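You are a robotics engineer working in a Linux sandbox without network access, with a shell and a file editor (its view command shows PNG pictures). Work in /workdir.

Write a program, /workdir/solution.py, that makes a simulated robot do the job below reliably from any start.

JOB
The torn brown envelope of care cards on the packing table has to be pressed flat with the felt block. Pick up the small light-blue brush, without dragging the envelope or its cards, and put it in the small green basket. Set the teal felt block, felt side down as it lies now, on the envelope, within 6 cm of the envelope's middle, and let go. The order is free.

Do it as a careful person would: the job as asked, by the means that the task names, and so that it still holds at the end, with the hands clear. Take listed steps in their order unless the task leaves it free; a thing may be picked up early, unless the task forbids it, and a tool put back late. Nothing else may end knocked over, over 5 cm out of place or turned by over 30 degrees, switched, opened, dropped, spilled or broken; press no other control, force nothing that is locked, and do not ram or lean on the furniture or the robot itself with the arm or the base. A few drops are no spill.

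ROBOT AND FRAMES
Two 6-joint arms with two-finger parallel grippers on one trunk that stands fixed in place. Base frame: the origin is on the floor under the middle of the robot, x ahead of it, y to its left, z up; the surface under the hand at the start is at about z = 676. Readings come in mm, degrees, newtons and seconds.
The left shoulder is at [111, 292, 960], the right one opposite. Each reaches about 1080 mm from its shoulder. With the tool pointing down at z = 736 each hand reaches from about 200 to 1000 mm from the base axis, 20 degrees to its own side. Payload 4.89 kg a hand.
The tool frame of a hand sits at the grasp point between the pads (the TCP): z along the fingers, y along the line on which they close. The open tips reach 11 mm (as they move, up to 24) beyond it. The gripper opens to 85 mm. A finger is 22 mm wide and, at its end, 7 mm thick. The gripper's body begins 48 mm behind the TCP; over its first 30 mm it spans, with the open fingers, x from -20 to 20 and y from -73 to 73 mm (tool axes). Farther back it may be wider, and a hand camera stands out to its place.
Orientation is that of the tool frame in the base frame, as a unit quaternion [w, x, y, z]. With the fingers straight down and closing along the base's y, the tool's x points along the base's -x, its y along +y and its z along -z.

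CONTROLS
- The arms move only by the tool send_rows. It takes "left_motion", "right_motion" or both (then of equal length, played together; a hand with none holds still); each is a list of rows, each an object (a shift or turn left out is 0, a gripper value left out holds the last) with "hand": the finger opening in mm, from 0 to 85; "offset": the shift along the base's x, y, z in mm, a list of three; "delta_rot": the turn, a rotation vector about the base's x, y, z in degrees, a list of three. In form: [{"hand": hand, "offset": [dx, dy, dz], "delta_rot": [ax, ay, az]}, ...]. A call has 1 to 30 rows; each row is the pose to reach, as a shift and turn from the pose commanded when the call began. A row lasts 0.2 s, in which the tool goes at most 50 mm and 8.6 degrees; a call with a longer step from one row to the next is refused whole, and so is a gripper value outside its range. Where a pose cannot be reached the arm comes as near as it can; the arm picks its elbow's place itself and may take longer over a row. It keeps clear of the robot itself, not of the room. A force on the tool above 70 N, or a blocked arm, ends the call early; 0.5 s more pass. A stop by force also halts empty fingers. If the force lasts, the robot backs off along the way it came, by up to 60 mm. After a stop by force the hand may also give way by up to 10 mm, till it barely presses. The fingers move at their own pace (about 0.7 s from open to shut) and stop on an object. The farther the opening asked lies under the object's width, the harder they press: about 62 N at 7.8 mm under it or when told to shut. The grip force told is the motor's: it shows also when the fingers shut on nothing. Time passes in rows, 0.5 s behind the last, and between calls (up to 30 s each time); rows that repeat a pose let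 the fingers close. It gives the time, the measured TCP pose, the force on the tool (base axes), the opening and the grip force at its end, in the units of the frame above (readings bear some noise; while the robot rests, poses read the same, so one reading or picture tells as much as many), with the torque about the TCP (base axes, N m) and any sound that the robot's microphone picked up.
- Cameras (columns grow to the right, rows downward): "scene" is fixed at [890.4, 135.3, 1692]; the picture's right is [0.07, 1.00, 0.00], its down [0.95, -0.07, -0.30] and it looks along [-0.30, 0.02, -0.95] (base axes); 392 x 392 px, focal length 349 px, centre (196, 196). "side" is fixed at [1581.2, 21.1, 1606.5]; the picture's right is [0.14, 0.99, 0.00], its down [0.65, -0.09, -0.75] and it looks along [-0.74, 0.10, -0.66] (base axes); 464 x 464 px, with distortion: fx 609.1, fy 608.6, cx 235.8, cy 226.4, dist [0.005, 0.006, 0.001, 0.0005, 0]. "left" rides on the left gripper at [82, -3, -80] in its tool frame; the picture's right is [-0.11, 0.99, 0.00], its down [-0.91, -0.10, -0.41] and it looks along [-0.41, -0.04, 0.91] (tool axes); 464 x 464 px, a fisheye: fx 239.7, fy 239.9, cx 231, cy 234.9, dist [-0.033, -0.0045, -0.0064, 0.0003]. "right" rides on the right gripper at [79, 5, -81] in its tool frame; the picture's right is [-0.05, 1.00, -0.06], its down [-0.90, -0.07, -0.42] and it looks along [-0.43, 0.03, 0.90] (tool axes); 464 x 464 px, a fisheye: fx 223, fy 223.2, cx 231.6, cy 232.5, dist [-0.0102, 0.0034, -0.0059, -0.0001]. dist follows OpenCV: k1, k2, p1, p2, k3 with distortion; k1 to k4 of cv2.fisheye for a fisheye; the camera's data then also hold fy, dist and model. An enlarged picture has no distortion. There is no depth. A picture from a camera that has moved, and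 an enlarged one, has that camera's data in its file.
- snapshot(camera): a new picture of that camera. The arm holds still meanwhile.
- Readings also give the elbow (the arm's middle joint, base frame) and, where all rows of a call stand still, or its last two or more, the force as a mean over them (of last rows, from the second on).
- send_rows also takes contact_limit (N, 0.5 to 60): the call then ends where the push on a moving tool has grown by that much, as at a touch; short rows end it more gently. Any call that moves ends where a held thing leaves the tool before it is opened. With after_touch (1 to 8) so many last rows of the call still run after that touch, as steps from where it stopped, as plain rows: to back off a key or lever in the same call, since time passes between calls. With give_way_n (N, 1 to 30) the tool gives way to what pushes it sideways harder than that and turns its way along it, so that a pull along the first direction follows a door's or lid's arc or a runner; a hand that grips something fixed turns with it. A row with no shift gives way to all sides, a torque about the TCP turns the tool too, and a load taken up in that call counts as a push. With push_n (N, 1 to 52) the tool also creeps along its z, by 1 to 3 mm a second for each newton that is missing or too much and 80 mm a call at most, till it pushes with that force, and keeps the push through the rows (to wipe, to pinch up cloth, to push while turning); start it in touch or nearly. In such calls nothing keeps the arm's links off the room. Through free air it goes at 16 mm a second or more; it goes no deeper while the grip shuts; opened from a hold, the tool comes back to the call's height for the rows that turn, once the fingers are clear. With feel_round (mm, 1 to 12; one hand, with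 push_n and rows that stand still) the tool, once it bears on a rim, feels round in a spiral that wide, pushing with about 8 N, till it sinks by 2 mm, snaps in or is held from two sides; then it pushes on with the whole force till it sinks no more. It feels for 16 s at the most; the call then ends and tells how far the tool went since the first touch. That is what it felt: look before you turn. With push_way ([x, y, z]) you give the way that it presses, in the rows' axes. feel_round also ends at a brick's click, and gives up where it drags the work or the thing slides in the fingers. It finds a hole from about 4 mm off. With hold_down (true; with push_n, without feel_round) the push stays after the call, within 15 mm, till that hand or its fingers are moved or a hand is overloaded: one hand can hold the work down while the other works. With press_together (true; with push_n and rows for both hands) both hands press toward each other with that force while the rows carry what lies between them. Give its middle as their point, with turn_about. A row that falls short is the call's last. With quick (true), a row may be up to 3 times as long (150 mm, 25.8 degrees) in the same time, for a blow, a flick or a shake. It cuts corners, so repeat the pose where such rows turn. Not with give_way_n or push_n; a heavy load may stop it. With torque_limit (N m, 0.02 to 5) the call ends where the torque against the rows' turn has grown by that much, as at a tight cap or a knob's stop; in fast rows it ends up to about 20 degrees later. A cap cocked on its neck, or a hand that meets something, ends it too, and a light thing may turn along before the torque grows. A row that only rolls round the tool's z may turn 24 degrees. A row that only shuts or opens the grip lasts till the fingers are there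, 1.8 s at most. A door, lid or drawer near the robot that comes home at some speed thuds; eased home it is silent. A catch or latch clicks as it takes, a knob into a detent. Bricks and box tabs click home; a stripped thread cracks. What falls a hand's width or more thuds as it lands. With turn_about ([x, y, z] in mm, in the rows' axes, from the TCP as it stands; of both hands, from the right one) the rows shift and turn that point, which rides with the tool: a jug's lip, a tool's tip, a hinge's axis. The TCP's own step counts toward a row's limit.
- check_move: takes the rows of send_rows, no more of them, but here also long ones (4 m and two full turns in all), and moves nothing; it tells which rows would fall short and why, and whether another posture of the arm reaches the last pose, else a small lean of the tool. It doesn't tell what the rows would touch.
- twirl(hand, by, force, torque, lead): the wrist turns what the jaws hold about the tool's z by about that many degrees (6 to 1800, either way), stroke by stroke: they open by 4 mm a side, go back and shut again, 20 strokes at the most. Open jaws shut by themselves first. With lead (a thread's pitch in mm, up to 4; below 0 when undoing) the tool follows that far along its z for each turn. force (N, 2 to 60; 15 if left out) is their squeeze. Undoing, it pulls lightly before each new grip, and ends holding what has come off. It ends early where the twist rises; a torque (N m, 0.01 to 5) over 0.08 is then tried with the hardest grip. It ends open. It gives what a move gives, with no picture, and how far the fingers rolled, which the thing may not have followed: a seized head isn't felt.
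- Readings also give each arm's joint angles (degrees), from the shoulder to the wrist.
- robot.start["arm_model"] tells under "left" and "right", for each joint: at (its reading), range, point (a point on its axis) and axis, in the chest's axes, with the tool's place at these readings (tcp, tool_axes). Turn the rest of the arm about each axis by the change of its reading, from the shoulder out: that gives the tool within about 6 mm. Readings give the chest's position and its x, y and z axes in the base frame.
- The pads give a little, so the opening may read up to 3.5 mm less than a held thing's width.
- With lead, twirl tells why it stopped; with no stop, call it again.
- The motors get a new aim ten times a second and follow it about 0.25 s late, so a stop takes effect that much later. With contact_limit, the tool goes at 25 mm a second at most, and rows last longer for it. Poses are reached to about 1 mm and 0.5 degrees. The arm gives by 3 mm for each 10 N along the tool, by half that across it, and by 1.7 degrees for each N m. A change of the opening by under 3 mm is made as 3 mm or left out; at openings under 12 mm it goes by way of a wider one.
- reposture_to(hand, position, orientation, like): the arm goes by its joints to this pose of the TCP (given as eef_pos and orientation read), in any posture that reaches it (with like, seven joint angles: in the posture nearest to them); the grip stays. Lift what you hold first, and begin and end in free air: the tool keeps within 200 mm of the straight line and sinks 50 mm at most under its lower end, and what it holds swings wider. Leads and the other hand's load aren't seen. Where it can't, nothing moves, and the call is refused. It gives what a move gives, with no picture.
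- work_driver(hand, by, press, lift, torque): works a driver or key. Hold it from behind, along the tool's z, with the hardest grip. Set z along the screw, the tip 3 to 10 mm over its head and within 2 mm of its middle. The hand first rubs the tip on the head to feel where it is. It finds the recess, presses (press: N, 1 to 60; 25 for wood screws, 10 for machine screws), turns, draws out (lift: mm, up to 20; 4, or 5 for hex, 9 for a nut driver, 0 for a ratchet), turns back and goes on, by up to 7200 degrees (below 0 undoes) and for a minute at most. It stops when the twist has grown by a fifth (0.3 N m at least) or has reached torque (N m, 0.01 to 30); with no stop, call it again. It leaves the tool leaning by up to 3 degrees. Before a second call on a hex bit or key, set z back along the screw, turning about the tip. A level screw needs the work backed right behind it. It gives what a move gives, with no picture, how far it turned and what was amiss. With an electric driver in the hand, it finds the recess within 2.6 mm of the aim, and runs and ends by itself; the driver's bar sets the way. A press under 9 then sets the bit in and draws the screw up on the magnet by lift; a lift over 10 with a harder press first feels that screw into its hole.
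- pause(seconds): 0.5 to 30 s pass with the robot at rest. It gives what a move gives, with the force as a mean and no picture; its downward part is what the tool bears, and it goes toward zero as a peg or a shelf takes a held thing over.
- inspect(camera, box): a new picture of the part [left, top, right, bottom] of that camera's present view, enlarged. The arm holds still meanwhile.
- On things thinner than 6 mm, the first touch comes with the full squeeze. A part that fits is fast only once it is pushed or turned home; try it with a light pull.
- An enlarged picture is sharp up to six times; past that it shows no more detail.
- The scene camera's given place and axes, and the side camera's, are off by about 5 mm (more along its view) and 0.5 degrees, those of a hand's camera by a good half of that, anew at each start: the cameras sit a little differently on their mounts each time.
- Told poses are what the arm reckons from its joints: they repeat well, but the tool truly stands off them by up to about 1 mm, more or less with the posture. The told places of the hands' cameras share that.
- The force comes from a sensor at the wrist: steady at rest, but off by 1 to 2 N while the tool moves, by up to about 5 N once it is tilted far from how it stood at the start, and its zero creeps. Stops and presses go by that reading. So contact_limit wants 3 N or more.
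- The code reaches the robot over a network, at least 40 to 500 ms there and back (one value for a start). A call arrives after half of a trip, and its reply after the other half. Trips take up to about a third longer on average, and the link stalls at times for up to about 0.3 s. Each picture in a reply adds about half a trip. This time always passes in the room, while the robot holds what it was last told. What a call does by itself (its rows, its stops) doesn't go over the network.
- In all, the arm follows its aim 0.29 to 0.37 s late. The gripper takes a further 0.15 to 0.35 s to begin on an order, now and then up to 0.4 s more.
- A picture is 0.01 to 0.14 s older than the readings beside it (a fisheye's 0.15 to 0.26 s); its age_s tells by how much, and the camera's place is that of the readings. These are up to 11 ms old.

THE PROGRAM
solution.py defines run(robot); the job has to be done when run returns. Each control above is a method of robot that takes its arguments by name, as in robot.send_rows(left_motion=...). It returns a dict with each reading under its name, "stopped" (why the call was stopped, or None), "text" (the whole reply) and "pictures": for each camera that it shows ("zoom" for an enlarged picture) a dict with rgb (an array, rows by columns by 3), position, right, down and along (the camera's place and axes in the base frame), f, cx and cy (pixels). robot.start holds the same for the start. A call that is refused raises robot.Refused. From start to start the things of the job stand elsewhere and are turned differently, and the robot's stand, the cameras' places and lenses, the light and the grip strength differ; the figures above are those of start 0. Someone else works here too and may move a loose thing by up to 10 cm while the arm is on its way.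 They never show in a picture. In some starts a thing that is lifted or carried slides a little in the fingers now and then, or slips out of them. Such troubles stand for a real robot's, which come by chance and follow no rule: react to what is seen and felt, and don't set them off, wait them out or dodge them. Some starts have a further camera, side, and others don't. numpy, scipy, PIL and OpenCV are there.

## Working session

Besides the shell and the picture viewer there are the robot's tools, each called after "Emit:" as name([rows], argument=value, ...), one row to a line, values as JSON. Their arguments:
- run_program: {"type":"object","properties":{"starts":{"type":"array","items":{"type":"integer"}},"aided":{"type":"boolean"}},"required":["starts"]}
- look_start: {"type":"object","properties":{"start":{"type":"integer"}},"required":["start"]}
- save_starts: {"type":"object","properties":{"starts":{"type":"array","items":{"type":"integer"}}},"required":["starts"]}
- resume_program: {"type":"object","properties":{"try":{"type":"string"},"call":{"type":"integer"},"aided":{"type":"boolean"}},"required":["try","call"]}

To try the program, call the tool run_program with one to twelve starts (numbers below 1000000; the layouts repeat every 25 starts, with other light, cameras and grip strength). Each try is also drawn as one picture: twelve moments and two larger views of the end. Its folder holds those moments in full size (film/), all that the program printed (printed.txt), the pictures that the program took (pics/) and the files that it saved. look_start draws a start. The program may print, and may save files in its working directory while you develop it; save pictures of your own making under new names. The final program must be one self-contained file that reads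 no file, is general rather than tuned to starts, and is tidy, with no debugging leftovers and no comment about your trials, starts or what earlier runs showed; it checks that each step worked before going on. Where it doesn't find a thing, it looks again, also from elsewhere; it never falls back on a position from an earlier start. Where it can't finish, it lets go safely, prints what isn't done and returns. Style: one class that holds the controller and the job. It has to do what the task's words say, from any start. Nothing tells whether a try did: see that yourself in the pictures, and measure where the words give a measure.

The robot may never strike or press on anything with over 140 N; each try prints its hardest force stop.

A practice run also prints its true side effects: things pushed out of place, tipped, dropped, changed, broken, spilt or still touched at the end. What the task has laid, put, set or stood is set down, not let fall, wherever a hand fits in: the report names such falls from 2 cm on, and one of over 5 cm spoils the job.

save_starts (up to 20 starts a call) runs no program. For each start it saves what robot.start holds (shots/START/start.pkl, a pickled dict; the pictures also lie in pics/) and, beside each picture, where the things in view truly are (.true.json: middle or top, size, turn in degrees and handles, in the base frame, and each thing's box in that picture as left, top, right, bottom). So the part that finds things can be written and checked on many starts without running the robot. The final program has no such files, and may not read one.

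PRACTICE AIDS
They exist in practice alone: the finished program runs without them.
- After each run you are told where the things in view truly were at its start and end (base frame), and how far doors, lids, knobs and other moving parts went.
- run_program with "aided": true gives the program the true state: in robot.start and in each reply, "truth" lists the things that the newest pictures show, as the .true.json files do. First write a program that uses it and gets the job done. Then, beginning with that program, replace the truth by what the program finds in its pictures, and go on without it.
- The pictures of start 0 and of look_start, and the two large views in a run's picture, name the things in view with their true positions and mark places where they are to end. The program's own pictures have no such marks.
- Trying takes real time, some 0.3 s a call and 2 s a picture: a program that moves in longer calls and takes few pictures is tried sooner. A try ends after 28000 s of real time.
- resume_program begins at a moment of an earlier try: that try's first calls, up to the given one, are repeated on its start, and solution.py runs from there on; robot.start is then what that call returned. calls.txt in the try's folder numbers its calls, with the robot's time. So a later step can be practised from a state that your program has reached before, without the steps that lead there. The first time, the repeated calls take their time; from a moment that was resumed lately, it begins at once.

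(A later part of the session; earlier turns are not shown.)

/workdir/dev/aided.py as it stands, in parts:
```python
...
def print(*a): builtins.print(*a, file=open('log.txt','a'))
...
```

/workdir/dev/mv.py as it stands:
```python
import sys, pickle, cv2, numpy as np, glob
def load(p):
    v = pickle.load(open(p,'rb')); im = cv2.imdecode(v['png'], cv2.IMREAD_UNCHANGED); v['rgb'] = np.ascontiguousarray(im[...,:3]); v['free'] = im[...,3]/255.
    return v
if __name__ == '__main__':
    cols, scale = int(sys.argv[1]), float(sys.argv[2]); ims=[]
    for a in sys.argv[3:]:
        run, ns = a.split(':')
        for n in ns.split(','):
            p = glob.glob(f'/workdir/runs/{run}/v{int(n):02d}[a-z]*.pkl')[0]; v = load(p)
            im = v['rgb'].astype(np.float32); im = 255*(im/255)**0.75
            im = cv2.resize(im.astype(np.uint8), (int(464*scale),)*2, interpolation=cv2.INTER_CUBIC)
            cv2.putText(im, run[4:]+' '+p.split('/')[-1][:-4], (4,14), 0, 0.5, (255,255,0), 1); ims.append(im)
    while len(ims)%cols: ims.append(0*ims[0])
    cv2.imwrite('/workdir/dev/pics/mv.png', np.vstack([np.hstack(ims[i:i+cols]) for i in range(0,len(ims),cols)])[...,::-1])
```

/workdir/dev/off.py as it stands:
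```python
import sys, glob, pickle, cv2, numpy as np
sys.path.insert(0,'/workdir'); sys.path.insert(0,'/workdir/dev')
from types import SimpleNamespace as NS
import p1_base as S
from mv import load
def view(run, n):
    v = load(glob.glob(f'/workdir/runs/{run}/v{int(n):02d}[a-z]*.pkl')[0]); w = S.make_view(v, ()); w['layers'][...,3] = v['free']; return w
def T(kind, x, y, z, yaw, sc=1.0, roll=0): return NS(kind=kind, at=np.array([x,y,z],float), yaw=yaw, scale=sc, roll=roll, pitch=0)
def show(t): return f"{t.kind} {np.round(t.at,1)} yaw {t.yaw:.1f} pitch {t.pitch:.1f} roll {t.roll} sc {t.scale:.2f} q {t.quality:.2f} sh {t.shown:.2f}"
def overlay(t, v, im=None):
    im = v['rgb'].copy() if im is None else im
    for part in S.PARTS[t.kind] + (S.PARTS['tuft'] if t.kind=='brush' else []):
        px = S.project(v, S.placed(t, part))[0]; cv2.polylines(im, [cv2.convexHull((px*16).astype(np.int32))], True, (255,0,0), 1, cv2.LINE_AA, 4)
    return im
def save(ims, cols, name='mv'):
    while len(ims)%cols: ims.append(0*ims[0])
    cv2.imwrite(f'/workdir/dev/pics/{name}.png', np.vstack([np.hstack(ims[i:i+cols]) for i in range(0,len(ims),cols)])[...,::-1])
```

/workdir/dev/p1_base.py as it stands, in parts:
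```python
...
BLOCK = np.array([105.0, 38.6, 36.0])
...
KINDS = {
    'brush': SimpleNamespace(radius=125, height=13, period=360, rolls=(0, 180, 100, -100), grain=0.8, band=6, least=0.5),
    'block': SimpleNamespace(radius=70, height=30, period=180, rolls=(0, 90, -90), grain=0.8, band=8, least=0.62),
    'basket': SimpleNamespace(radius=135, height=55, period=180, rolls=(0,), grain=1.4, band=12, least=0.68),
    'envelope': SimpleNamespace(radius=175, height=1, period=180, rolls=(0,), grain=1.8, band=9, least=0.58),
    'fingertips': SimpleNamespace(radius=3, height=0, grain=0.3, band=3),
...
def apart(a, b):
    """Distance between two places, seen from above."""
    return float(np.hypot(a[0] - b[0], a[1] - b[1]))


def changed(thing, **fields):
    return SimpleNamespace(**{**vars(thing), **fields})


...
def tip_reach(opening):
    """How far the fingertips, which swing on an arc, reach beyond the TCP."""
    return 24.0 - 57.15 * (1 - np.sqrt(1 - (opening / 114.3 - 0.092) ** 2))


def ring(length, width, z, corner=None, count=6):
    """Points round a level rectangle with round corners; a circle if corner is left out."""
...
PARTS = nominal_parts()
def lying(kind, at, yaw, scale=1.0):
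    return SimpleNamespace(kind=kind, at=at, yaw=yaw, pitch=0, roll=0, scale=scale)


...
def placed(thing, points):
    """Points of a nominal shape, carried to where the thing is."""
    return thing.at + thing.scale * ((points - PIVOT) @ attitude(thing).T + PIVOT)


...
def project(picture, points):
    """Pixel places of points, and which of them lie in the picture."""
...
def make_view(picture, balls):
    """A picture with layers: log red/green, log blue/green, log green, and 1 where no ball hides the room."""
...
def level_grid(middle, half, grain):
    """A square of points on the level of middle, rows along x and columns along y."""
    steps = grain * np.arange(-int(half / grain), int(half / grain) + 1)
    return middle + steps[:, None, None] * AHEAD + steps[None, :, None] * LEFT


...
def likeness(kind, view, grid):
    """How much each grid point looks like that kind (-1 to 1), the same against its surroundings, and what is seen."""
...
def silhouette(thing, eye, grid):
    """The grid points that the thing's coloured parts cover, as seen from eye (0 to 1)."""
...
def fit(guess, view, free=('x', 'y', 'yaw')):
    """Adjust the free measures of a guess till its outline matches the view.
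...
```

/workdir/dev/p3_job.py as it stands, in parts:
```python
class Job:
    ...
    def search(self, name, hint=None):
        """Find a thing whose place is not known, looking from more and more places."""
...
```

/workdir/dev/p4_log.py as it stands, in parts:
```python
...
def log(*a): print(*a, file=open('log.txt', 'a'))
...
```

View /workdir/dev/pics/mv.png

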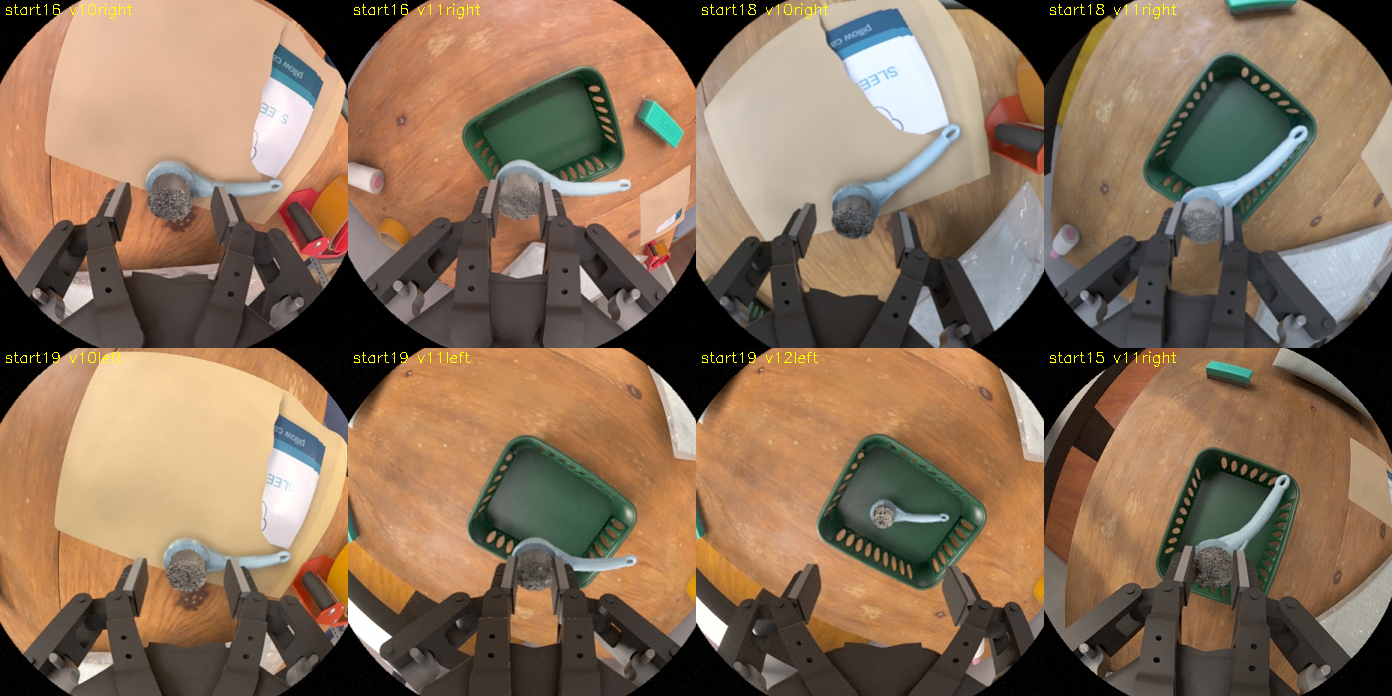

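Emit:
run_program(starts=[122,123,124,100,101,102,103,104,109,110,111,112])

```text
start 122: the program ran to its end; ended at 111 s after 46 calls; force stops 0; side effects: none; picture: runs/009_start122/film.png
truly, at the start (base frame, mm): 
truly, at the end (base frame, mm): small blue brush middle [622.0, -247.0, 688.0], turned 73.0 degrees; small green basket top [621.0, -246.0, 673.0], turned 88.0 degrees; teal felt block middle [933.0, -51.0, 688.0], turned 47.0 degrees; torn brown envelope middle [926.0, -44.0, 670.0]; small green basket middle [621.0, -246.0, 696.0], turned 88.0 degrees
truly, parts that move: tape roller turns from 0 (shut) to 360 (open) degrees: -0 at the start, -0 to -0 on the way, -0 at the end; tape drum turns from 0 (shut) to 360 (open) degrees: -0 at the start, -0 to -0 on the way, -0 at the end
Done: the brush in the basket.
Done: the felt block on the envelope.

start 123: the program ran to its end; ended at 116 s after 46 calls; force stops 0; side effects: none; picture: runs/009_start123/film.png
truly, at the start (base frame, mm): small blue brush middle [934.0, -33.0, 682.0], turned 20.0 degrees; small green basket top [589.0, -206.0, 670.0], turned 91.0 degrees; teal felt block middle [423.0, -86.0, 681.0], turned -12.0 degrees; torn brown envelope middle [886.0, 15.0, 667.0]; small green basket middle [589.0, -206.0, 692.0], turned 91.0 degrees; bare quilted pillow middle [713.0, 388.0, 712.0]; lint roller middle [404.0, -586.0, 688.0], turned 63.0 degrees; clear tape roll middle [624.0, -670.0, 686.0], turned 112.0 degrees
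truly, at the end (base frame, mm): small blue brush middle [593.0, -198.0, 686.0], turned 75.0 degrees; small green basket top [589.0, -206.0, 670.0], turned 91.0 degrees; teal felt block middle [895.0, 11.0, 684.0], turned 3.0 degrees; torn brown envelope middle [886.0, 15.0, 667.0]; small green basket middle [589.0, -206.0, 692.0], turned 91.0 degrees; bare quilted pillow middle [713.0, 388.0, 712.0]; lint roller middle [404.0, -586.0, 688.0], turned 63.0 degrees
truly, parts that move: tape roller turns from 0 (shut) to 360 (open) degrees: 0 at the start, 0 to 0 on the way, 0 at the end; tape drum turns from 0 (shut) to 360 (open) degrees: 0 at the start, 0 to 0 on the way, 0 at the end
Done: the brush in the basket.
Done: the felt block on the envelope.

start 124: the program ran to its end; ended at 114 s after 46 calls; force stops 0; side effects: none; picture: runs/009_start124/film.png
truly, at the start (base frame, mm): small blue brush middle [949.0, 36.0, 675.0], turned 18.0 degrees; small green basket top [599.0, -120.0, 661.0], turned 89.0 degrees; teal felt block middle [697.0, 141.0, 674.0], turned -47.0 degrees; torn brown envelope middle [902.0, 86.0, 659.0]; small green basket middle [599.0, -120.0, 683.0], turned 89.0 degrees; quilted pillow middle [1032.0, -316.0, 705.0]; bare quilted pillow middle [747.0, 464.0, 703.0]; clear tape roll middle [595.0, -583.0, 679.0], turned 51.0 degrees; empty tape core middle [725.0, -623.0, 681.0], turned 89.0 degrees; clear pillow bag middle [1059.0, -336.0, 703.0]; lint roller middle [431.0, -478.0, 680.0], turned 67.0 degrees
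truly, at the end (base frame, mm): small blue brush middle [599.0, -123.0, 678.0], turned -61.0 degrees; small green basket top [599.0, -120.0, 661.0], turned 89.0 degrees; teal felt block middle [904.0, 87.0, 678.0], turned -45.0 degrees; torn brown envelope middle [902.0, 86.0, 659.0]; lint roller middle [431.0, -478.0, 680.0], turned 67.0 degrees
truly, parts that move: tape roller turns from 0 (shut) to 360 (open) degrees: -0 at the start, -0 to -0 on the way, -0 at the end; tape drum turns from 0 (shut) to 360 (open) degrees: -0 at the start, -0 to -0 on the way, -0 at the end
Done: the brush in the basket.
Done: the felt block on the envelope.

start 100: the program ran to its end; ended at 108 s after 47 calls; force stops 0; side effects: none; picture: runs/009_start100/film.png
truly, at the start (base frame, mm): small blue brush middle [940.0, 124.0, 694.0], turned 21.0 degrees; small green basket top [594.0, -55.0, 680.0], turned 92.0 degrees; teal felt block middle [494.0, 358.0, 692.0], turned -68.0 degrees; torn brown envelope middle [890.0, 172.0, 678.0]; bare quilted pillow middle [712.0, 546.0, 722.0]; small green basket middle [594.0, -55.0, 703.0], turned 92.0 degrees
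truly, at the end (base frame, mm): small blue brush middle [596.0, -47.0, 698.0], turned 62.0 degrees; small green basket top [595.0, -55.0, 680.0], turned 92.0 degrees; teal felt block middle [896.0, 175.0, 695.0], turned -86.0 degrees; torn brown envelope middle [890.0, 172.0, 677.0]; lint roller middle [428.0, -507.0, 698.0], turned 32.0 degrees; clear tape roll middle [644.0, -490.0, 698.0], turned 60.0 degrees
truly, parts that move: tape roller turns from 0 (shut) to 360 (open) degrees: -0 at the start, -0 to -0 on the way, -0 at the end; tape drum turns from 0 (shut) to 360 (open) degrees: -0 at the start, -0 to -0 on the way, -0 at the end
Done: the brush in the basket.
Done: the felt block on the envelope.

start 101: the program ran to its end; ended at 112 s after 48 calls; force stops 0; side effects: none; picture: runs/009_start101/film.png
truly, at the start (base frame, mm): small blue brush middle [956.0, 74.0, 714.0], turned 18.0 degrees; small green basket top [592.0, -90.0, 701.0], turned 89.0 degrees; teal felt block middle [478.0, 375.0, 713.0], turned -80.0 degrees; torn brown envelope middle [907.0, 126.0, 698.0]; small green basket middle [592.0, -90.0, 725.0], turned 89.0 degrees; bare quilted pillow middle [744.0, 519.0, 744.0]
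truly, at the end (base frame, mm): small blue brush middle [597.0, -99.0, 718.0], turned -61.0 degrees; small green basket top [592.0, -90.0, 701.0], turned 89.0 degrees; teal felt block middle [920.0, 130.0, 716.0], turned -105.0 degrees; torn brown envelope middle [907.0, 126.0, 698.0]; lint roller middle [373.0, -524.0, 723.0], turned 47.0 degrees
truly, parts that move: tape roller turns from 0 (shut) to 360 (open) degrees: -0 at the start, -0 to -0 on the way, -0 at the end; tape drum turns from 0 (shut) to 360 (open) degrees: -0 at the start, -0 to -0 on the way, -0 at the end
Done: the brush in the basket.
Done: the felt block on the envelope.

start 102: the program ran to its end; ended at 110 s after 47 calls; force stops 0; side effects: none; picture: runs/009_start102/film.png
truly, at the start (base frame, mm): small blue brush middle [954.0, 106.0, 714.0], turned 23.0 degrees; small green basket top [603.0, -85.0, 701.0], turned 93.0 degrees; teal felt block middle [450.0, 72.0, 713.0], turned 0.0 degrees; torn brown envelope middle [902.0, 154.0, 698.0]; small green basket middle [603.0, -85.0, 724.0], turned 93.0 degrees; lint roller middle [467.0, -481.0, 722.0], turned 72.0 degrees; clear tape roll middle [639.0, -534.0, 718.0], turned 45.0 degrees; bare quilted pillow middle [710.0, 533.0, 744.0]; empty tape core middle [774.0, -597.0, 721.0], turned 93.0 degrees
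truly, at the end (base frame, mm): small blue brush middle [608.0, -93.0, 718.0], turned -56.0 degrees; small green basket top [603.0, -85.0, 701.0], turned 93.0 degrees; teal felt block middle [908.0, 159.0, 716.0], turned 18.0 degrees; torn brown envelope middle [901.0, 154.0, 697.0]; lint roller middle [467.0, -481.0, 722.0], turned 72.0 degrees
truly, parts that move: tape roller turns from 0 (shut) to 360 (open) degrees: -0 at the start, -0 to -0 on the way, 0 at the end; tape drum turns from 0 (shut) to 360 (open) degrees: -0 at the start, -0 to -0 on the way, 0 at the end
Done: the brush in the basket.
Done: the felt block on the envelope.

start 103: the program ran to its end; ended at 115 s after 46 calls; force stops 0; side effects: none; picture: runs/009_start103/film.png
truly, at the start (base frame, mm): small blue brush middle [1049.0, 39.0, 695.0], turned 17.0 degrees; small green basket top [694.0, -112.0, 684.0], turned 87.0 degrees; teal felt block middle [594.0, 102.0, 696.0], turned 93.0 degrees; torn brown envelope middle [1003.0, 90.0, 681.0]; small green basket middle [694.0, -112.0, 706.0], turned 87.0 degrees; bare quilted pillow middle [854.0, 474.0, 725.0]; lint roller middle [473.0, -562.0, 704.0], turned 70.0 degrees; clear tape roll middle [681.0, -594.0, 700.0], turned 85.0 degrees
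truly, at the end (base frame, mm): small blue brush middle [703.0, -126.0, 699.0], turned -63.0 degrees; small green basket top [694.0, -112.0, 684.0], turned 87.0 degrees; teal felt block middle [1005.0, 94.0, 699.0], turned 149.0 degrees; torn brown envelope middle [1003.0, 90.0, 681.0]; lint roller middle [473.0, -562.0, 704.0], turned 70.0 degrees
truly, parts that move: tape roller turns from 0 (shut) to 360 (open) degrees: -0 at the start, -0 to -0 on the way, -0 at the end; tape drum turns from 0 (shut) to 360 (open) degrees: -0 at the start, -0 to -0 on the way, -0 at the end
Done: the brush in the basket.
Done: the felt block on the envelope.

start 104: the program ran to its end; ended at 120 s after 48 calls; force stops 0; side effects: none; picture: runs/009_start104/film.png
truly, at the start (base frame, mm): small blue brush middle [996.0, 84.0, 784.0], turned 22.0 degrees; small green basket top [612.0, -122.0, 770.0], turned 93.0 degrees; teal felt block middle [484.0, 208.0, 782.0], turned -111.0 degrees; torn brown envelope middle [940.0, 137.0, 767.0]; small green basket middle [612.0, -122.0, 796.0], turned 93.0 degrees
truly, at the end (base frame, mm): small blue brush middle [617.0, -126.0, 788.0], turned -56.0 degrees; small green basket top [612.0, -122.0, 770.0], turned 93.0 degrees; teal felt block middle [942.0, 143.0, 786.0], turned -26.0 degrees; torn brown envelope middle [940.0, 137.0, 766.0]; lint roller middle [398.0, -574.0, 792.0], turned 95.0 degrees
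truly, parts that move: tape roller turns from 0 (shut) to 360 (open) degrees: 0 at the start, 0 to 0 on the way, 0 at the end; tape drum turns from 0 (shut) to 360 (open) degrees: 0 at the start, 0 to 0 on the way, 0 at the end
Done: the brush in the basket.
Done: the felt block on the envelope.

start 109: the program ran to its end; ended at 167 s after 66 calls; force stops 0; side effects: none; picture: runs/009_start109/film.png
truly, at the start (base frame, mm): small blue brush middle [957.0, -8.0, 791.0], turned 21.0 degrees; small green basket top [565.0, -207.0, 775.0], turned 91.0 degrees; teal felt block middle [644.0, 33.0, 788.0], turned -83.0 degrees; torn brown envelope middle [901.0, 46.0, 772.0]; small green basket middle [565.0, -207.0, 801.0], turned 91.0 degrees; bare quilted pillow middle [703.0, 471.0, 824.0]
truly, at the end (base frame, mm): small blue brush middle [577.0, -211.0, 796.0], turned -52.0 degrees; small green basket top [566.0, -208.0, 775.0], turned 91.0 degrees; teal felt block middle [904.0, 50.0, 792.0], turned -43.0 degrees; torn brown envelope middle [901.0, 47.0, 772.0]; small green basket middle [566.0, -208.0, 801.0], turned 91.0 degrees; bare quilted pillow middle [703.0, 471.0, 824.0]
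truly, parts that move: tape roller turns from 0 (shut) to 360 (open) degrees: -0 at the start, -0 to -0 on the way, -0 at the end; tape drum turns from 0 (shut) to 360 (open) degrees: -0 at the start, -0 to -0 on the way, -0 at the end
Done: the brush in the basket.
Done: the felt block on the envelope.

start 110: the program ran to its end; ended at 110 s after 48 calls; force stops 0; side effects: none; picture: runs/009_start110/film.png
truly, at the start (base frame, mm): small blue brush middle [945.0, 7.0, 701.0], turned 23.0 degrees; small green basket top [596.0, -184.0, 687.0], turned 93.0 degrees; teal felt block middle [449.0, 233.0, 700.0], turned 93.0 degrees; torn brown envelope middle [893.0, 54.0, 685.0]; small green basket middle [596.0, -184.0, 710.0], turned 93.0 degrees; bare quilted pillow middle [701.0, 433.0, 730.0]
truly, at the end (base frame, mm): small blue brush middle [597.0, -195.0, 705.0], turned -56.0 degrees; small green basket top [596.0, -185.0, 687.0], turned 93.0 degrees; teal felt block middle [896.0, 59.0, 704.0], turned 5.0 degrees; torn brown envelope middle [893.0, 54.0, 684.0]; bare quilted pillow middle [701.0, 433.0, 730.0]; small green basket middle [596.0, -185.0, 710.0], turned 93.0 degrees; lint roller middle [467.0, -606.0, 708.0], turned 84.0 degrees
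truly, parts that move: tape roller turns from 0 (shut) to 360 (open) degrees: -0 at the start, -0 to -0 on the way, -0 at the end; tape drum turns from 0 (shut) to 360 (open) degrees: -0 at the start, -0 to -0 on the way, -0 at the end
Done: the brush in the basket.
Done: the felt block on the envelope.

start 111: the program ran to its end; ended at 91 s after 44 calls; force stops 0; side effects: none; picture: runs/009_start111/film.png
truly, at the start (base frame, mm): small blue brush middle [896.0, 33.0, 765.0], turned 20.0 degrees; small green basket top [509.0, -155.0, 752.0], turned 90.0 degrees; teal felt block middle [464.0, 4.0, 766.0], turned -143.0 degrees; torn brown envelope middle [843.0, 87.0, 749.0]; small green basket middle [509.0, -155.0, 776.0], turned 90.0 degrees; bare quilted pillow middle [655.0, 506.0, 799.0]; care card middle [860.0, 101.0, 750.0], its own corners [[944.0, 57.0, 749.0], [930.0, 164.0, 749.0], [777.0, 145.0, 749.0], [791.0, 38.0, 748.0]], 100% lying open; care card middle [867.0, 102.0, 750.0], its own corners [[949.0, 56.0, 749.0], [938.0, 164.0, 748.0], [785.0, 148.0, 748.0], [796.0, 41.0, 748.0]], 100% lying open
truly, at the end (base frame, mm): small blue brush middle [543.0, -158.0, 767.0], turned 100.0 degrees; small green basket top [511.0, -155.0, 752.0], turned 91.0 degrees; teal felt block middle [850.0, 91.0, 769.0], turned -119.0 degrees; torn brown envelope middle [843.0, 87.0, 748.0]; bare quilted pillow middle [655.0, 506.0, 799.0]; small green basket middle [511.0, -155.0, 776.0], turned 91.0 degrees
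truly, parts that move: tape roller turns from 0 (shut) to 360 (open) degrees: 0 at the start, 0 to 0 on the way, 0 at the end; tape drum turns from 0 (shut) to 360 (open) degrees: 0 at the start, 0 to 0 on the way, 0 at the end
Done: the brush in the basket.
Done: the felt block on the envelope.

start 112: the program ran to its end; ended at 101 s after 47 calls; force stops 0; side effects: none; picture: runs/009_start112/film.png
truly, at the start (base frame, mm): small blue brush middle [926.0, 235.0, 788.0], turned 26.0 degrees; small green basket top [556.0, 0.0, 773.0], turned 97.0 degrees; teal felt block middle [683.0, 369.0, 788.0], turned 81.0 degrees; torn brown envelope middle [866.0, 283.0, 770.0]; small green basket middle [556.0, 0.0, 798.0], turned 97.0 degrees; bare quilted pillow middle [629.0, 686.0, 821.0]
truly, at the end (base frame, mm): small blue brush middle [559.0, 10.0, 793.0], turned 66.0 degrees; small green basket top [556.0, 0.0, 773.0], turned 97.0 degrees; teal felt block middle [873.0, 286.0, 791.0], turned 83.0 degrees; torn brown envelope middle [866.0, 283.0, 769.0]; lint roller middle [457.0, -525.0, 793.0], turned 144.0 degrees
truly, parts that move: tape roller turns from 0 (shut) to 360 (open) degrees: 0 at the start, 0 to 0 on the way, 0 at the end; tape drum turns from 0 (shut) to 360 (open) degrees: 0 at the start, 0 to 0 on the way, 0 at the end
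Done: the brush in the basket.
Done: the felt block on the envelope.
```

```bash
cd /workdir; python3 dev/sm.py 009; df -h /workdir | tail -1; du -sh runs
```

```text
100  cal0.5 [l c13 r40 L5 T-90] low2.0 [l c4 r22 L0 T-180] low0.3 qb 0.71 0.73 0.71
101  cal0.5 [l c21 r40 L10 T105] low1.6 [l c13 r40 L0 T0] low0.7 qb 0.72 0.77 0.76
102  cal0.5 [l c19 r40 L10 T90] low1.3 ROLLblock-90 [l c0 r40 L0 T0] low0.7 qb 0.67 0.58 0.71
103  cal0.85 [l c62 r40 L35 T135] low1.9 [l c34 r40 L30 T0] low0.8 qb 0.64 0.69 0.74 0.77
104  cal0.69 [l c33 r40 L20 T120] low1.9 [l c18 r40 L10 T0] low1.0 qb 0.74 0.76 0.77
109  cal0.86 [l c34 r40 L20 T120] low2.3 [l c16 r40 L10 T0] SLIP SEARCHblock LOOK_OVER [l c15 r40 L10 T0] low6.0 qb 0.63 0.65 0.72
110  cal0.87 [l c26 r40 L15 T105] low-2.6 [l c14 r40 L5 T0] low4.2 qb 0.62 0.63 0.75
111  cal0.71 [l c12 r40 L5 T90] SLIP ROLLbrush-100 ROLLbrush-100 [l c9 r12 L0 T0] low5.2 ROLLbrush-100 qb 0.69 0.6 0.7 0.69
112  cal0.64 [l c7 r40 L0 T-90] low1.7 [l c1 r40 L0 T0] low0.9 qb 0.71 0.72 0.67
122  cal0.8 [r c28 r40 L10 T-150] low1.8 [r c20 r40 L15 T180] low0.7 qb 0.71 0.71 0.76
123  cal0.77 [r c25 r23 L10 T-135] low1.4 [r c17 r40 L10 T180] low0.6 qb 0.71 0.71 0.74
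124  cal0.65 [l c27 r40 L15 T105] low1.8 [l c7 r40 L5 T0] low0.3 qb 0.71 0.69 0.76
/dev/vda        252G  2.3G   79G   3% /
837M	runs
```

```bash
cd /workdir; sed -n '/> put block/,/< take/p' runs/009_start109/log.txt | head -40| cut -c1-160; sed -n '/> take brush/,/> take block/p' runs/009_start111/log.txt | cut -c1-160; grep -i "sound\|thud" -r runs/009_start111/calls.txt runs/009_start109/calls.txt | head; python3 dev/mv.py 4 0.75 009_start109:14,15,16,17,18 009_start111:11 009_start100:7 009_start101:7
```

```text
> put block
    103.0 left 11 [784.7, 36.5, 832.4] w 33.8 0.0 stopped in row 6 (left hand): the held thing left the tool; the commanded pose is now the measured one
< put False
    105.6 left 3 [784.8, 36.6, 832.2] w 47.9 0.0
    108.4 left 8 [784.7, 36.5, 930.0] w 47.9 0.1
    110.8 left 3 [784.7, 36.4, 930.1] w 85.1 0.0
  find envelope ['15left'] near envelope [914.8, 44.8, 770.1] yaw 2 roll 0 sc 1.04 q 0.75 sh 0.98
  find block ['15left'] near None
> search block [786.0, 34.0, 772.0]
  find block ['16scene', '17side'] far None
> look_over [786.0, 34.0, 772.0]
    116.5 left 6 [743.7, 95.1, 997.6] w 85.1 0.1
< look_over 
  find block ['18left'] far block [694.5, 36.4, 770.1] yaw 106 roll 0 sc 1.08 q 0.81 sh 1.00
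< search None
> take block
  grasp left cost 15 room 40 lean 10 twist 0 open 72 camz 95 0.1s
  grasp right cost 27 room 40 lean 20 twist -180 open 72 camz 107 0.2s
    122.0 left 12 [694.3, 38.8, 898.1] w 85.1 0.0
  find basket ['19left'] near None
  find envelope ['19left'] near None
  find brush ['19left'] near None
  find block ['19left'] near block [696.9, 34.9, 770.1] yaw 107 roll 0 sc 1.09 q 0.91 sh 1.00
  grasp left cost 15 room 40 lean 10 twist 0 open 72 camz 95 0.1s
    126.4 left 6 [695.9, 37.2, 858.7] w 71.8 0.1
    130.7 left 15 [695.9, 37.4, 797.5] w 71.8 0.1
  find block ['20left'] near block [697.5, 35.3, 770.1] yaw 106 roll 0 sc 1.09 q 0.78 sh 0.94
    134.4 left 3 [696.1, 37.4, 798.2] w 42.9 62.0
    137.1 left 7 [695.9, 37.6, 831.8] w 42.9 62.4
< take True
> put block
    140.1 left 9 [903.9, 50.8, 832.6] w 42.9 65.8
  held 21left pitch 0 -> 0 dyaw 0
  find envelope ['21left'] near envelope [914.0, 45.7, 770.1] yaw 2 roll 0 sc 1.04 q 0.79 sh 0.66
    142.9 left 4 [902.9, 50.5, 833.2] w 42.9 65.3
    146.8 left 19 [903.0, 51.5, 805.8] w 42.9 65.4 stopped in row 14 (left hand): touch
    148.7 left 9 [902.6, 51.7, 805.7] w 42.9 65.6 stopped in row 4 (left hand): touch
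  lowered True high by 6.0
< put True
    150.9 left 3 [902.4, 51.8, 805.5] w 57.8 0.2
> take brush
  grasp left cost 15 room 40 lean 5 twist 90 open 59 camz 89 0.3s
  grasp right cost 27 room 34 lean 10 twist -120 open 59 camz 97 0.4s
    29.9 left 18 [849.8, 17.7, 891.5] w 85.1 0.0
  find envelope ['09left'] near envelope [859.4, 87.3, 746.6] yaw 2 roll 0 sc 1.04 q 0.72 sh 0.91
  find brush ['09left'] near brush [856.1, 19.6, 748.1] yaw 19 roll 0 sc 0.98 q 0.69 sh 1.00
  grasp left cost 12 room 40 lean 5 twist 90 open 59 camz 89 0.1s
    33.1 left 6 [856.3, 20.0, 851.7] w 59.1 0.1
    36.8 left 15 [855.9, 21.0, 791.5] w 59.1 0.1
  find brush ['10left'] near brush [856.3, 18.3, 748.1] yaw 19 roll 0 sc 0.98 q 0.60 sh 0.95
    40.1 left 3 [855.9, 21.0, 791.5] w 29.2 32.8
    42.8 left 10 [855.4, 21.0, 859.8] w 29.2 32.6
< take True
> put brush
    46.5 left 15 [502.0, -129.6, 916.4] w 20.7 0.1 heard: thud stopped in row 15 (left hand): the held thing left the tool; the commanded pose is now the measur
< put False
    48.0 left 3 [502.0, -129.5, 916.5] w 34.7 0.1
    49.9 left 6 [501.7, -129.3, 956.7] w 34.7 0.1
    51.9 left 3 [501.7, -129.3, 956.5] w 85.1 0.1
  find basket ['11left'] near basket [511.4, -154.8, 746.6] yaw 91 roll 0 sc 1.00 q 0.95 sh 1.00
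  find block ['11left'] near block [463.6, 6.5, 746.6] yaw 36 roll 0 sc 0.94 q 0.85 sh 0.95
  find brush ['11left'] near brush [549.8, -197.4, 751.1] yaw 102 roll -100 sc 0.98 q 0.70 sh 1.00
> take block
```

View /workdir/dev/pics/mv.png

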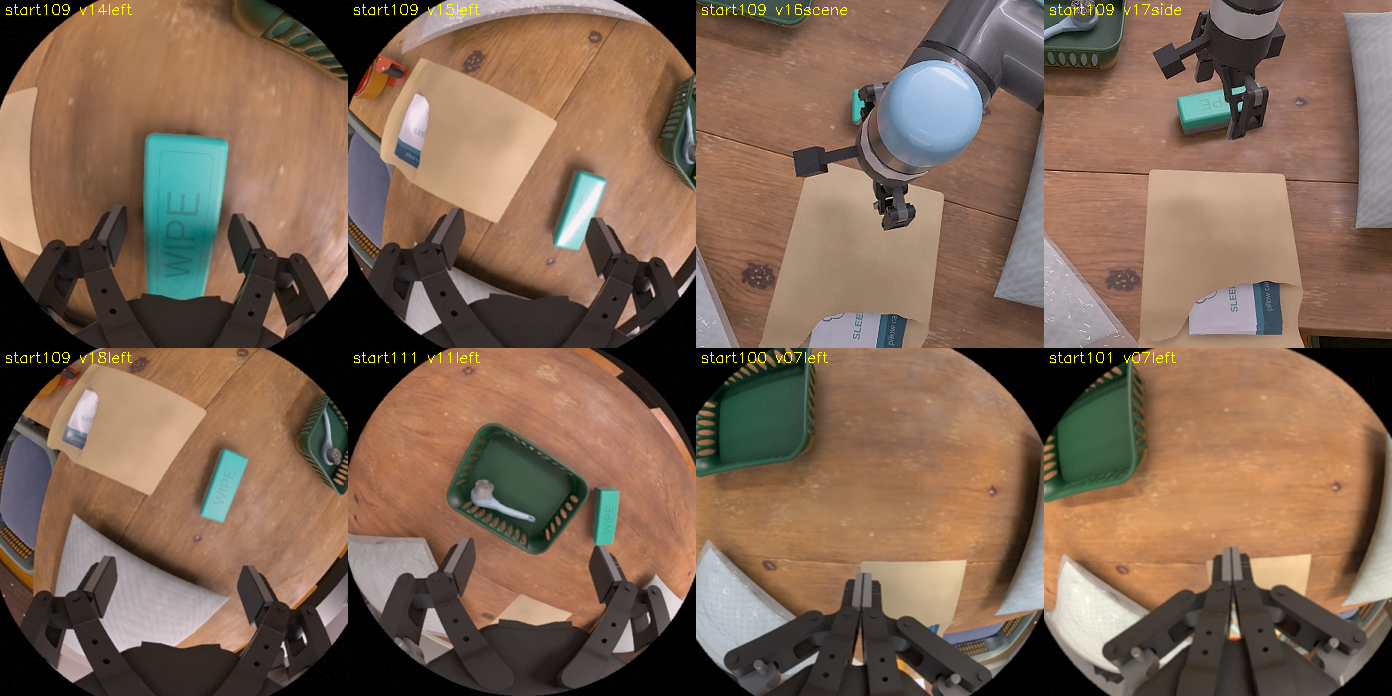

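```bash
cd /workdir/dev; cat >> off.py <<'E'
import re
def sightings(pattern):
    for d in sorted(glob.glob(f'/workdir/runs/{pattern}_start*')):
        for m in re.finditer(r"find (\w+) \[(.*?)\] (far|near) \w+ \[(.*?)\] yaw (\S+) roll (\S+) sc (\S+) q (\S+) sh (\S+)", open(d+'/log.txt').read()):
            ids = re.findall(r"'(\d+)(\w+?)'", m[2])
            yield d.split('/')[-1], ids, S.changed(S.lying(m[1], np.array(eval(m[4])), float(m[5]), float(m[7])), roll=int(m[6]), quality=float(m[8]), shown=float(m[9]))
def panel(t, v, label='', size=190):
    k=S.KINDS[t.kind];m=S.placed(t,np.array([42.*(t.kind=='brush'),0,k.height]));grid=S.level_grid(m,k.radius+25-S.apart(m,t.at),k.grain)
    like,c,seen=S.likeness(t.kind,v,grid);im=cv2.remap(v['rgb'],S.project(v,grid)[0],None,cv2.INTER_LINEAR)
    e=np.dstack([((like*.5+.5)*255).astype(np.uint8)]*3);e[seen==0]=(0,0,120)
    M=(S.silhouette(t,v['position'],grid)>.5).astype(np.uint8);o=(M-cv2.erode(M,np.ones((3,3))))>0;e[o]=(255,0,0)
    out=cv2.resize(np.hstack([im,e]),(2*size,size),interpolation=cv2.INTER_AREA);cv2.putText(out,label,(2,12),0,.4,(255,255,0),1);return out
E
cat > a.py <<'E'
from off import *
from collections import defaultdict
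D=defaultdict(list)
for run,ids,t in sightings('00[6-9]'): D[run,t.kind].append((ids,t))
for (run,k),L in D.items():
    hand=[t for ids,t in L if len(ids)==1 and ids[0][1] in('left','right')]
    if hand and S.apart(L[0][1].at,hand[0].at)>16: print(run,k,L[0][1].at,hand[0].at)
ims=[]
for kind,n in (('brush',6),('block',6)):
    A=sorted([(t.quality,run,ids[0][0],t) for (run,k),L in D.items() if k==kind and not run.startswith('007_start7') for ids,t in L if len(ids)==1],key=lambda a:a[0])[:n]
    ims+=[panel(t,view(run,i),f'{run} {i} {q} r{t.roll}',220) for q,run,i,t in A]
save(ims,3)
E
python3 a.py
```

```text
007_start13 block [402.6 197.4 760. ] [385.2 205.1 760.5]
007_start13 brush [ 906.3 -115.9  761.5] [ 881.3 -106.3  762. ]
007_start14 brush [915.9 102.2 769.5] [905.   90.4 767.3]
007_start16 basket [ 539.8 -274.9  744. ] [ 473.1 -283.2  740.3]
```

View /workdir/dev/pics/mv.png

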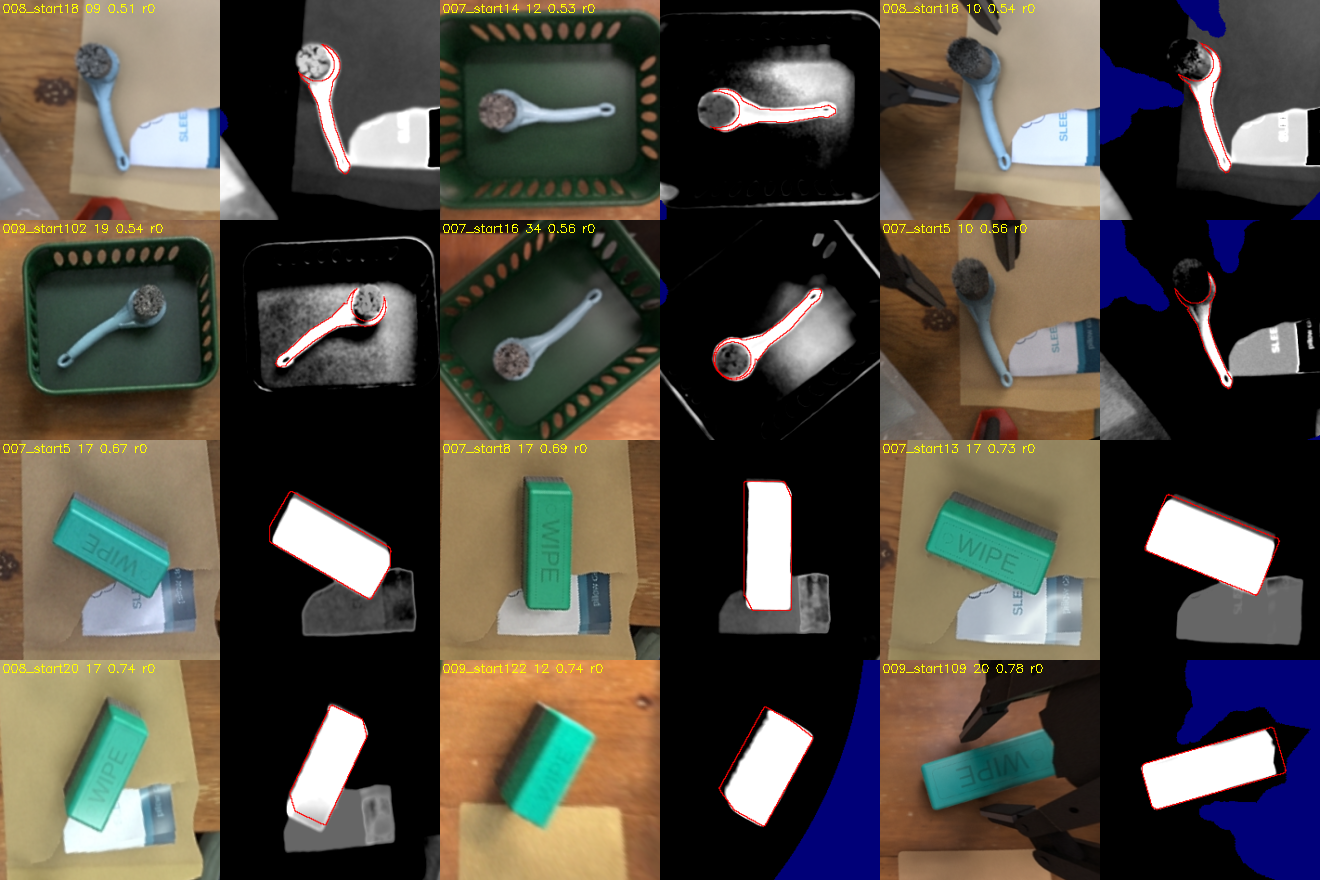

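```bash
cd /workdir/dev; cat > a.py <<'E'
from off import *
A=[(run,ids[0],t) for run,ids,t in sightings('00[89]') if t.kind=='block' and len(ids)==1 and int(ids[0][0]) not in(13,14)][::2]
V=[view(r,i[0]) for r,i,t in A]
for felt in (10,13,15,17,19):
    S.PARTS['block']=[np.r_[S.ring(*S.BLOCK[:2], felt, 3, 2), S.ring(*S.BLOCK[:2] - 2.2, S.BLOCK[2] - 1, 3, 2)]]
    q=[S.fit(S.changed(t,roll=0),v,('x','y','yaw','scale')).quality for (r,i,t),v in zip(A,V)]
    print(felt,np.percentile(q,[0,10,25,50]).round(2),np.mean(q).round(3))
E
python3 a.py; cat > b.py <<'E'
from off import *
ims=[];items=[]
for d in sorted(glob.glob('/workdir/runs/00[6-9]_start*')):
    L=open(d+'/log.txt').read();run=d.split('/')[-1]
    p=np.array(eval(re.search(r"(\[.*?\]) w .*\n> calibrate",L)[1]));n=int(re.search(r"< calibrate.*\n  find basket \['(\d+)",L)[1])-1
    v=S.make_view(view(run,n),());items.append((run,v,S.lying('fingertips',p-S.tip_reach(0)*S.UP,180)))
R=[(S.fit(t,v,('x','y')),run,v,t) for run,v,t in items]
R.sort(key=lambda r:r[0].quality);print([round(r[0].quality,2) for r in R])
save([panel(f,v,f'{run[9:]} {f.quality:.2f} {(f.at-t.at)[:2].round(1)}',160) for f,run,v,t in R[:16]],4)
E
python3 b.py
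```

```text
10 [0.74 0.82 0.85 0.88] 0.878
13 [0.8  0.82 0.86 0.89] 0.888
15 [0.82 0.84 0.87 0.9 ] 0.894
17 [0.81 0.84 0.87 0.91] 0.897
19 [0.82 0.84 0.87 0.91] 0.899
[0.11, 0.44, 0.47, 0.47, 0.47, 0.47, 0.5, 0.62, 0.62, 0.64, 0.64, 0.64, 0.65, 0.65, 0.68, 0.68, 0.69, 0.71, 0.73, 0.73, 0.75, 0.75, 0.76, 0.77, 0.79, 0.8, 0.8, 0.85, 0.85, 0.87]
```

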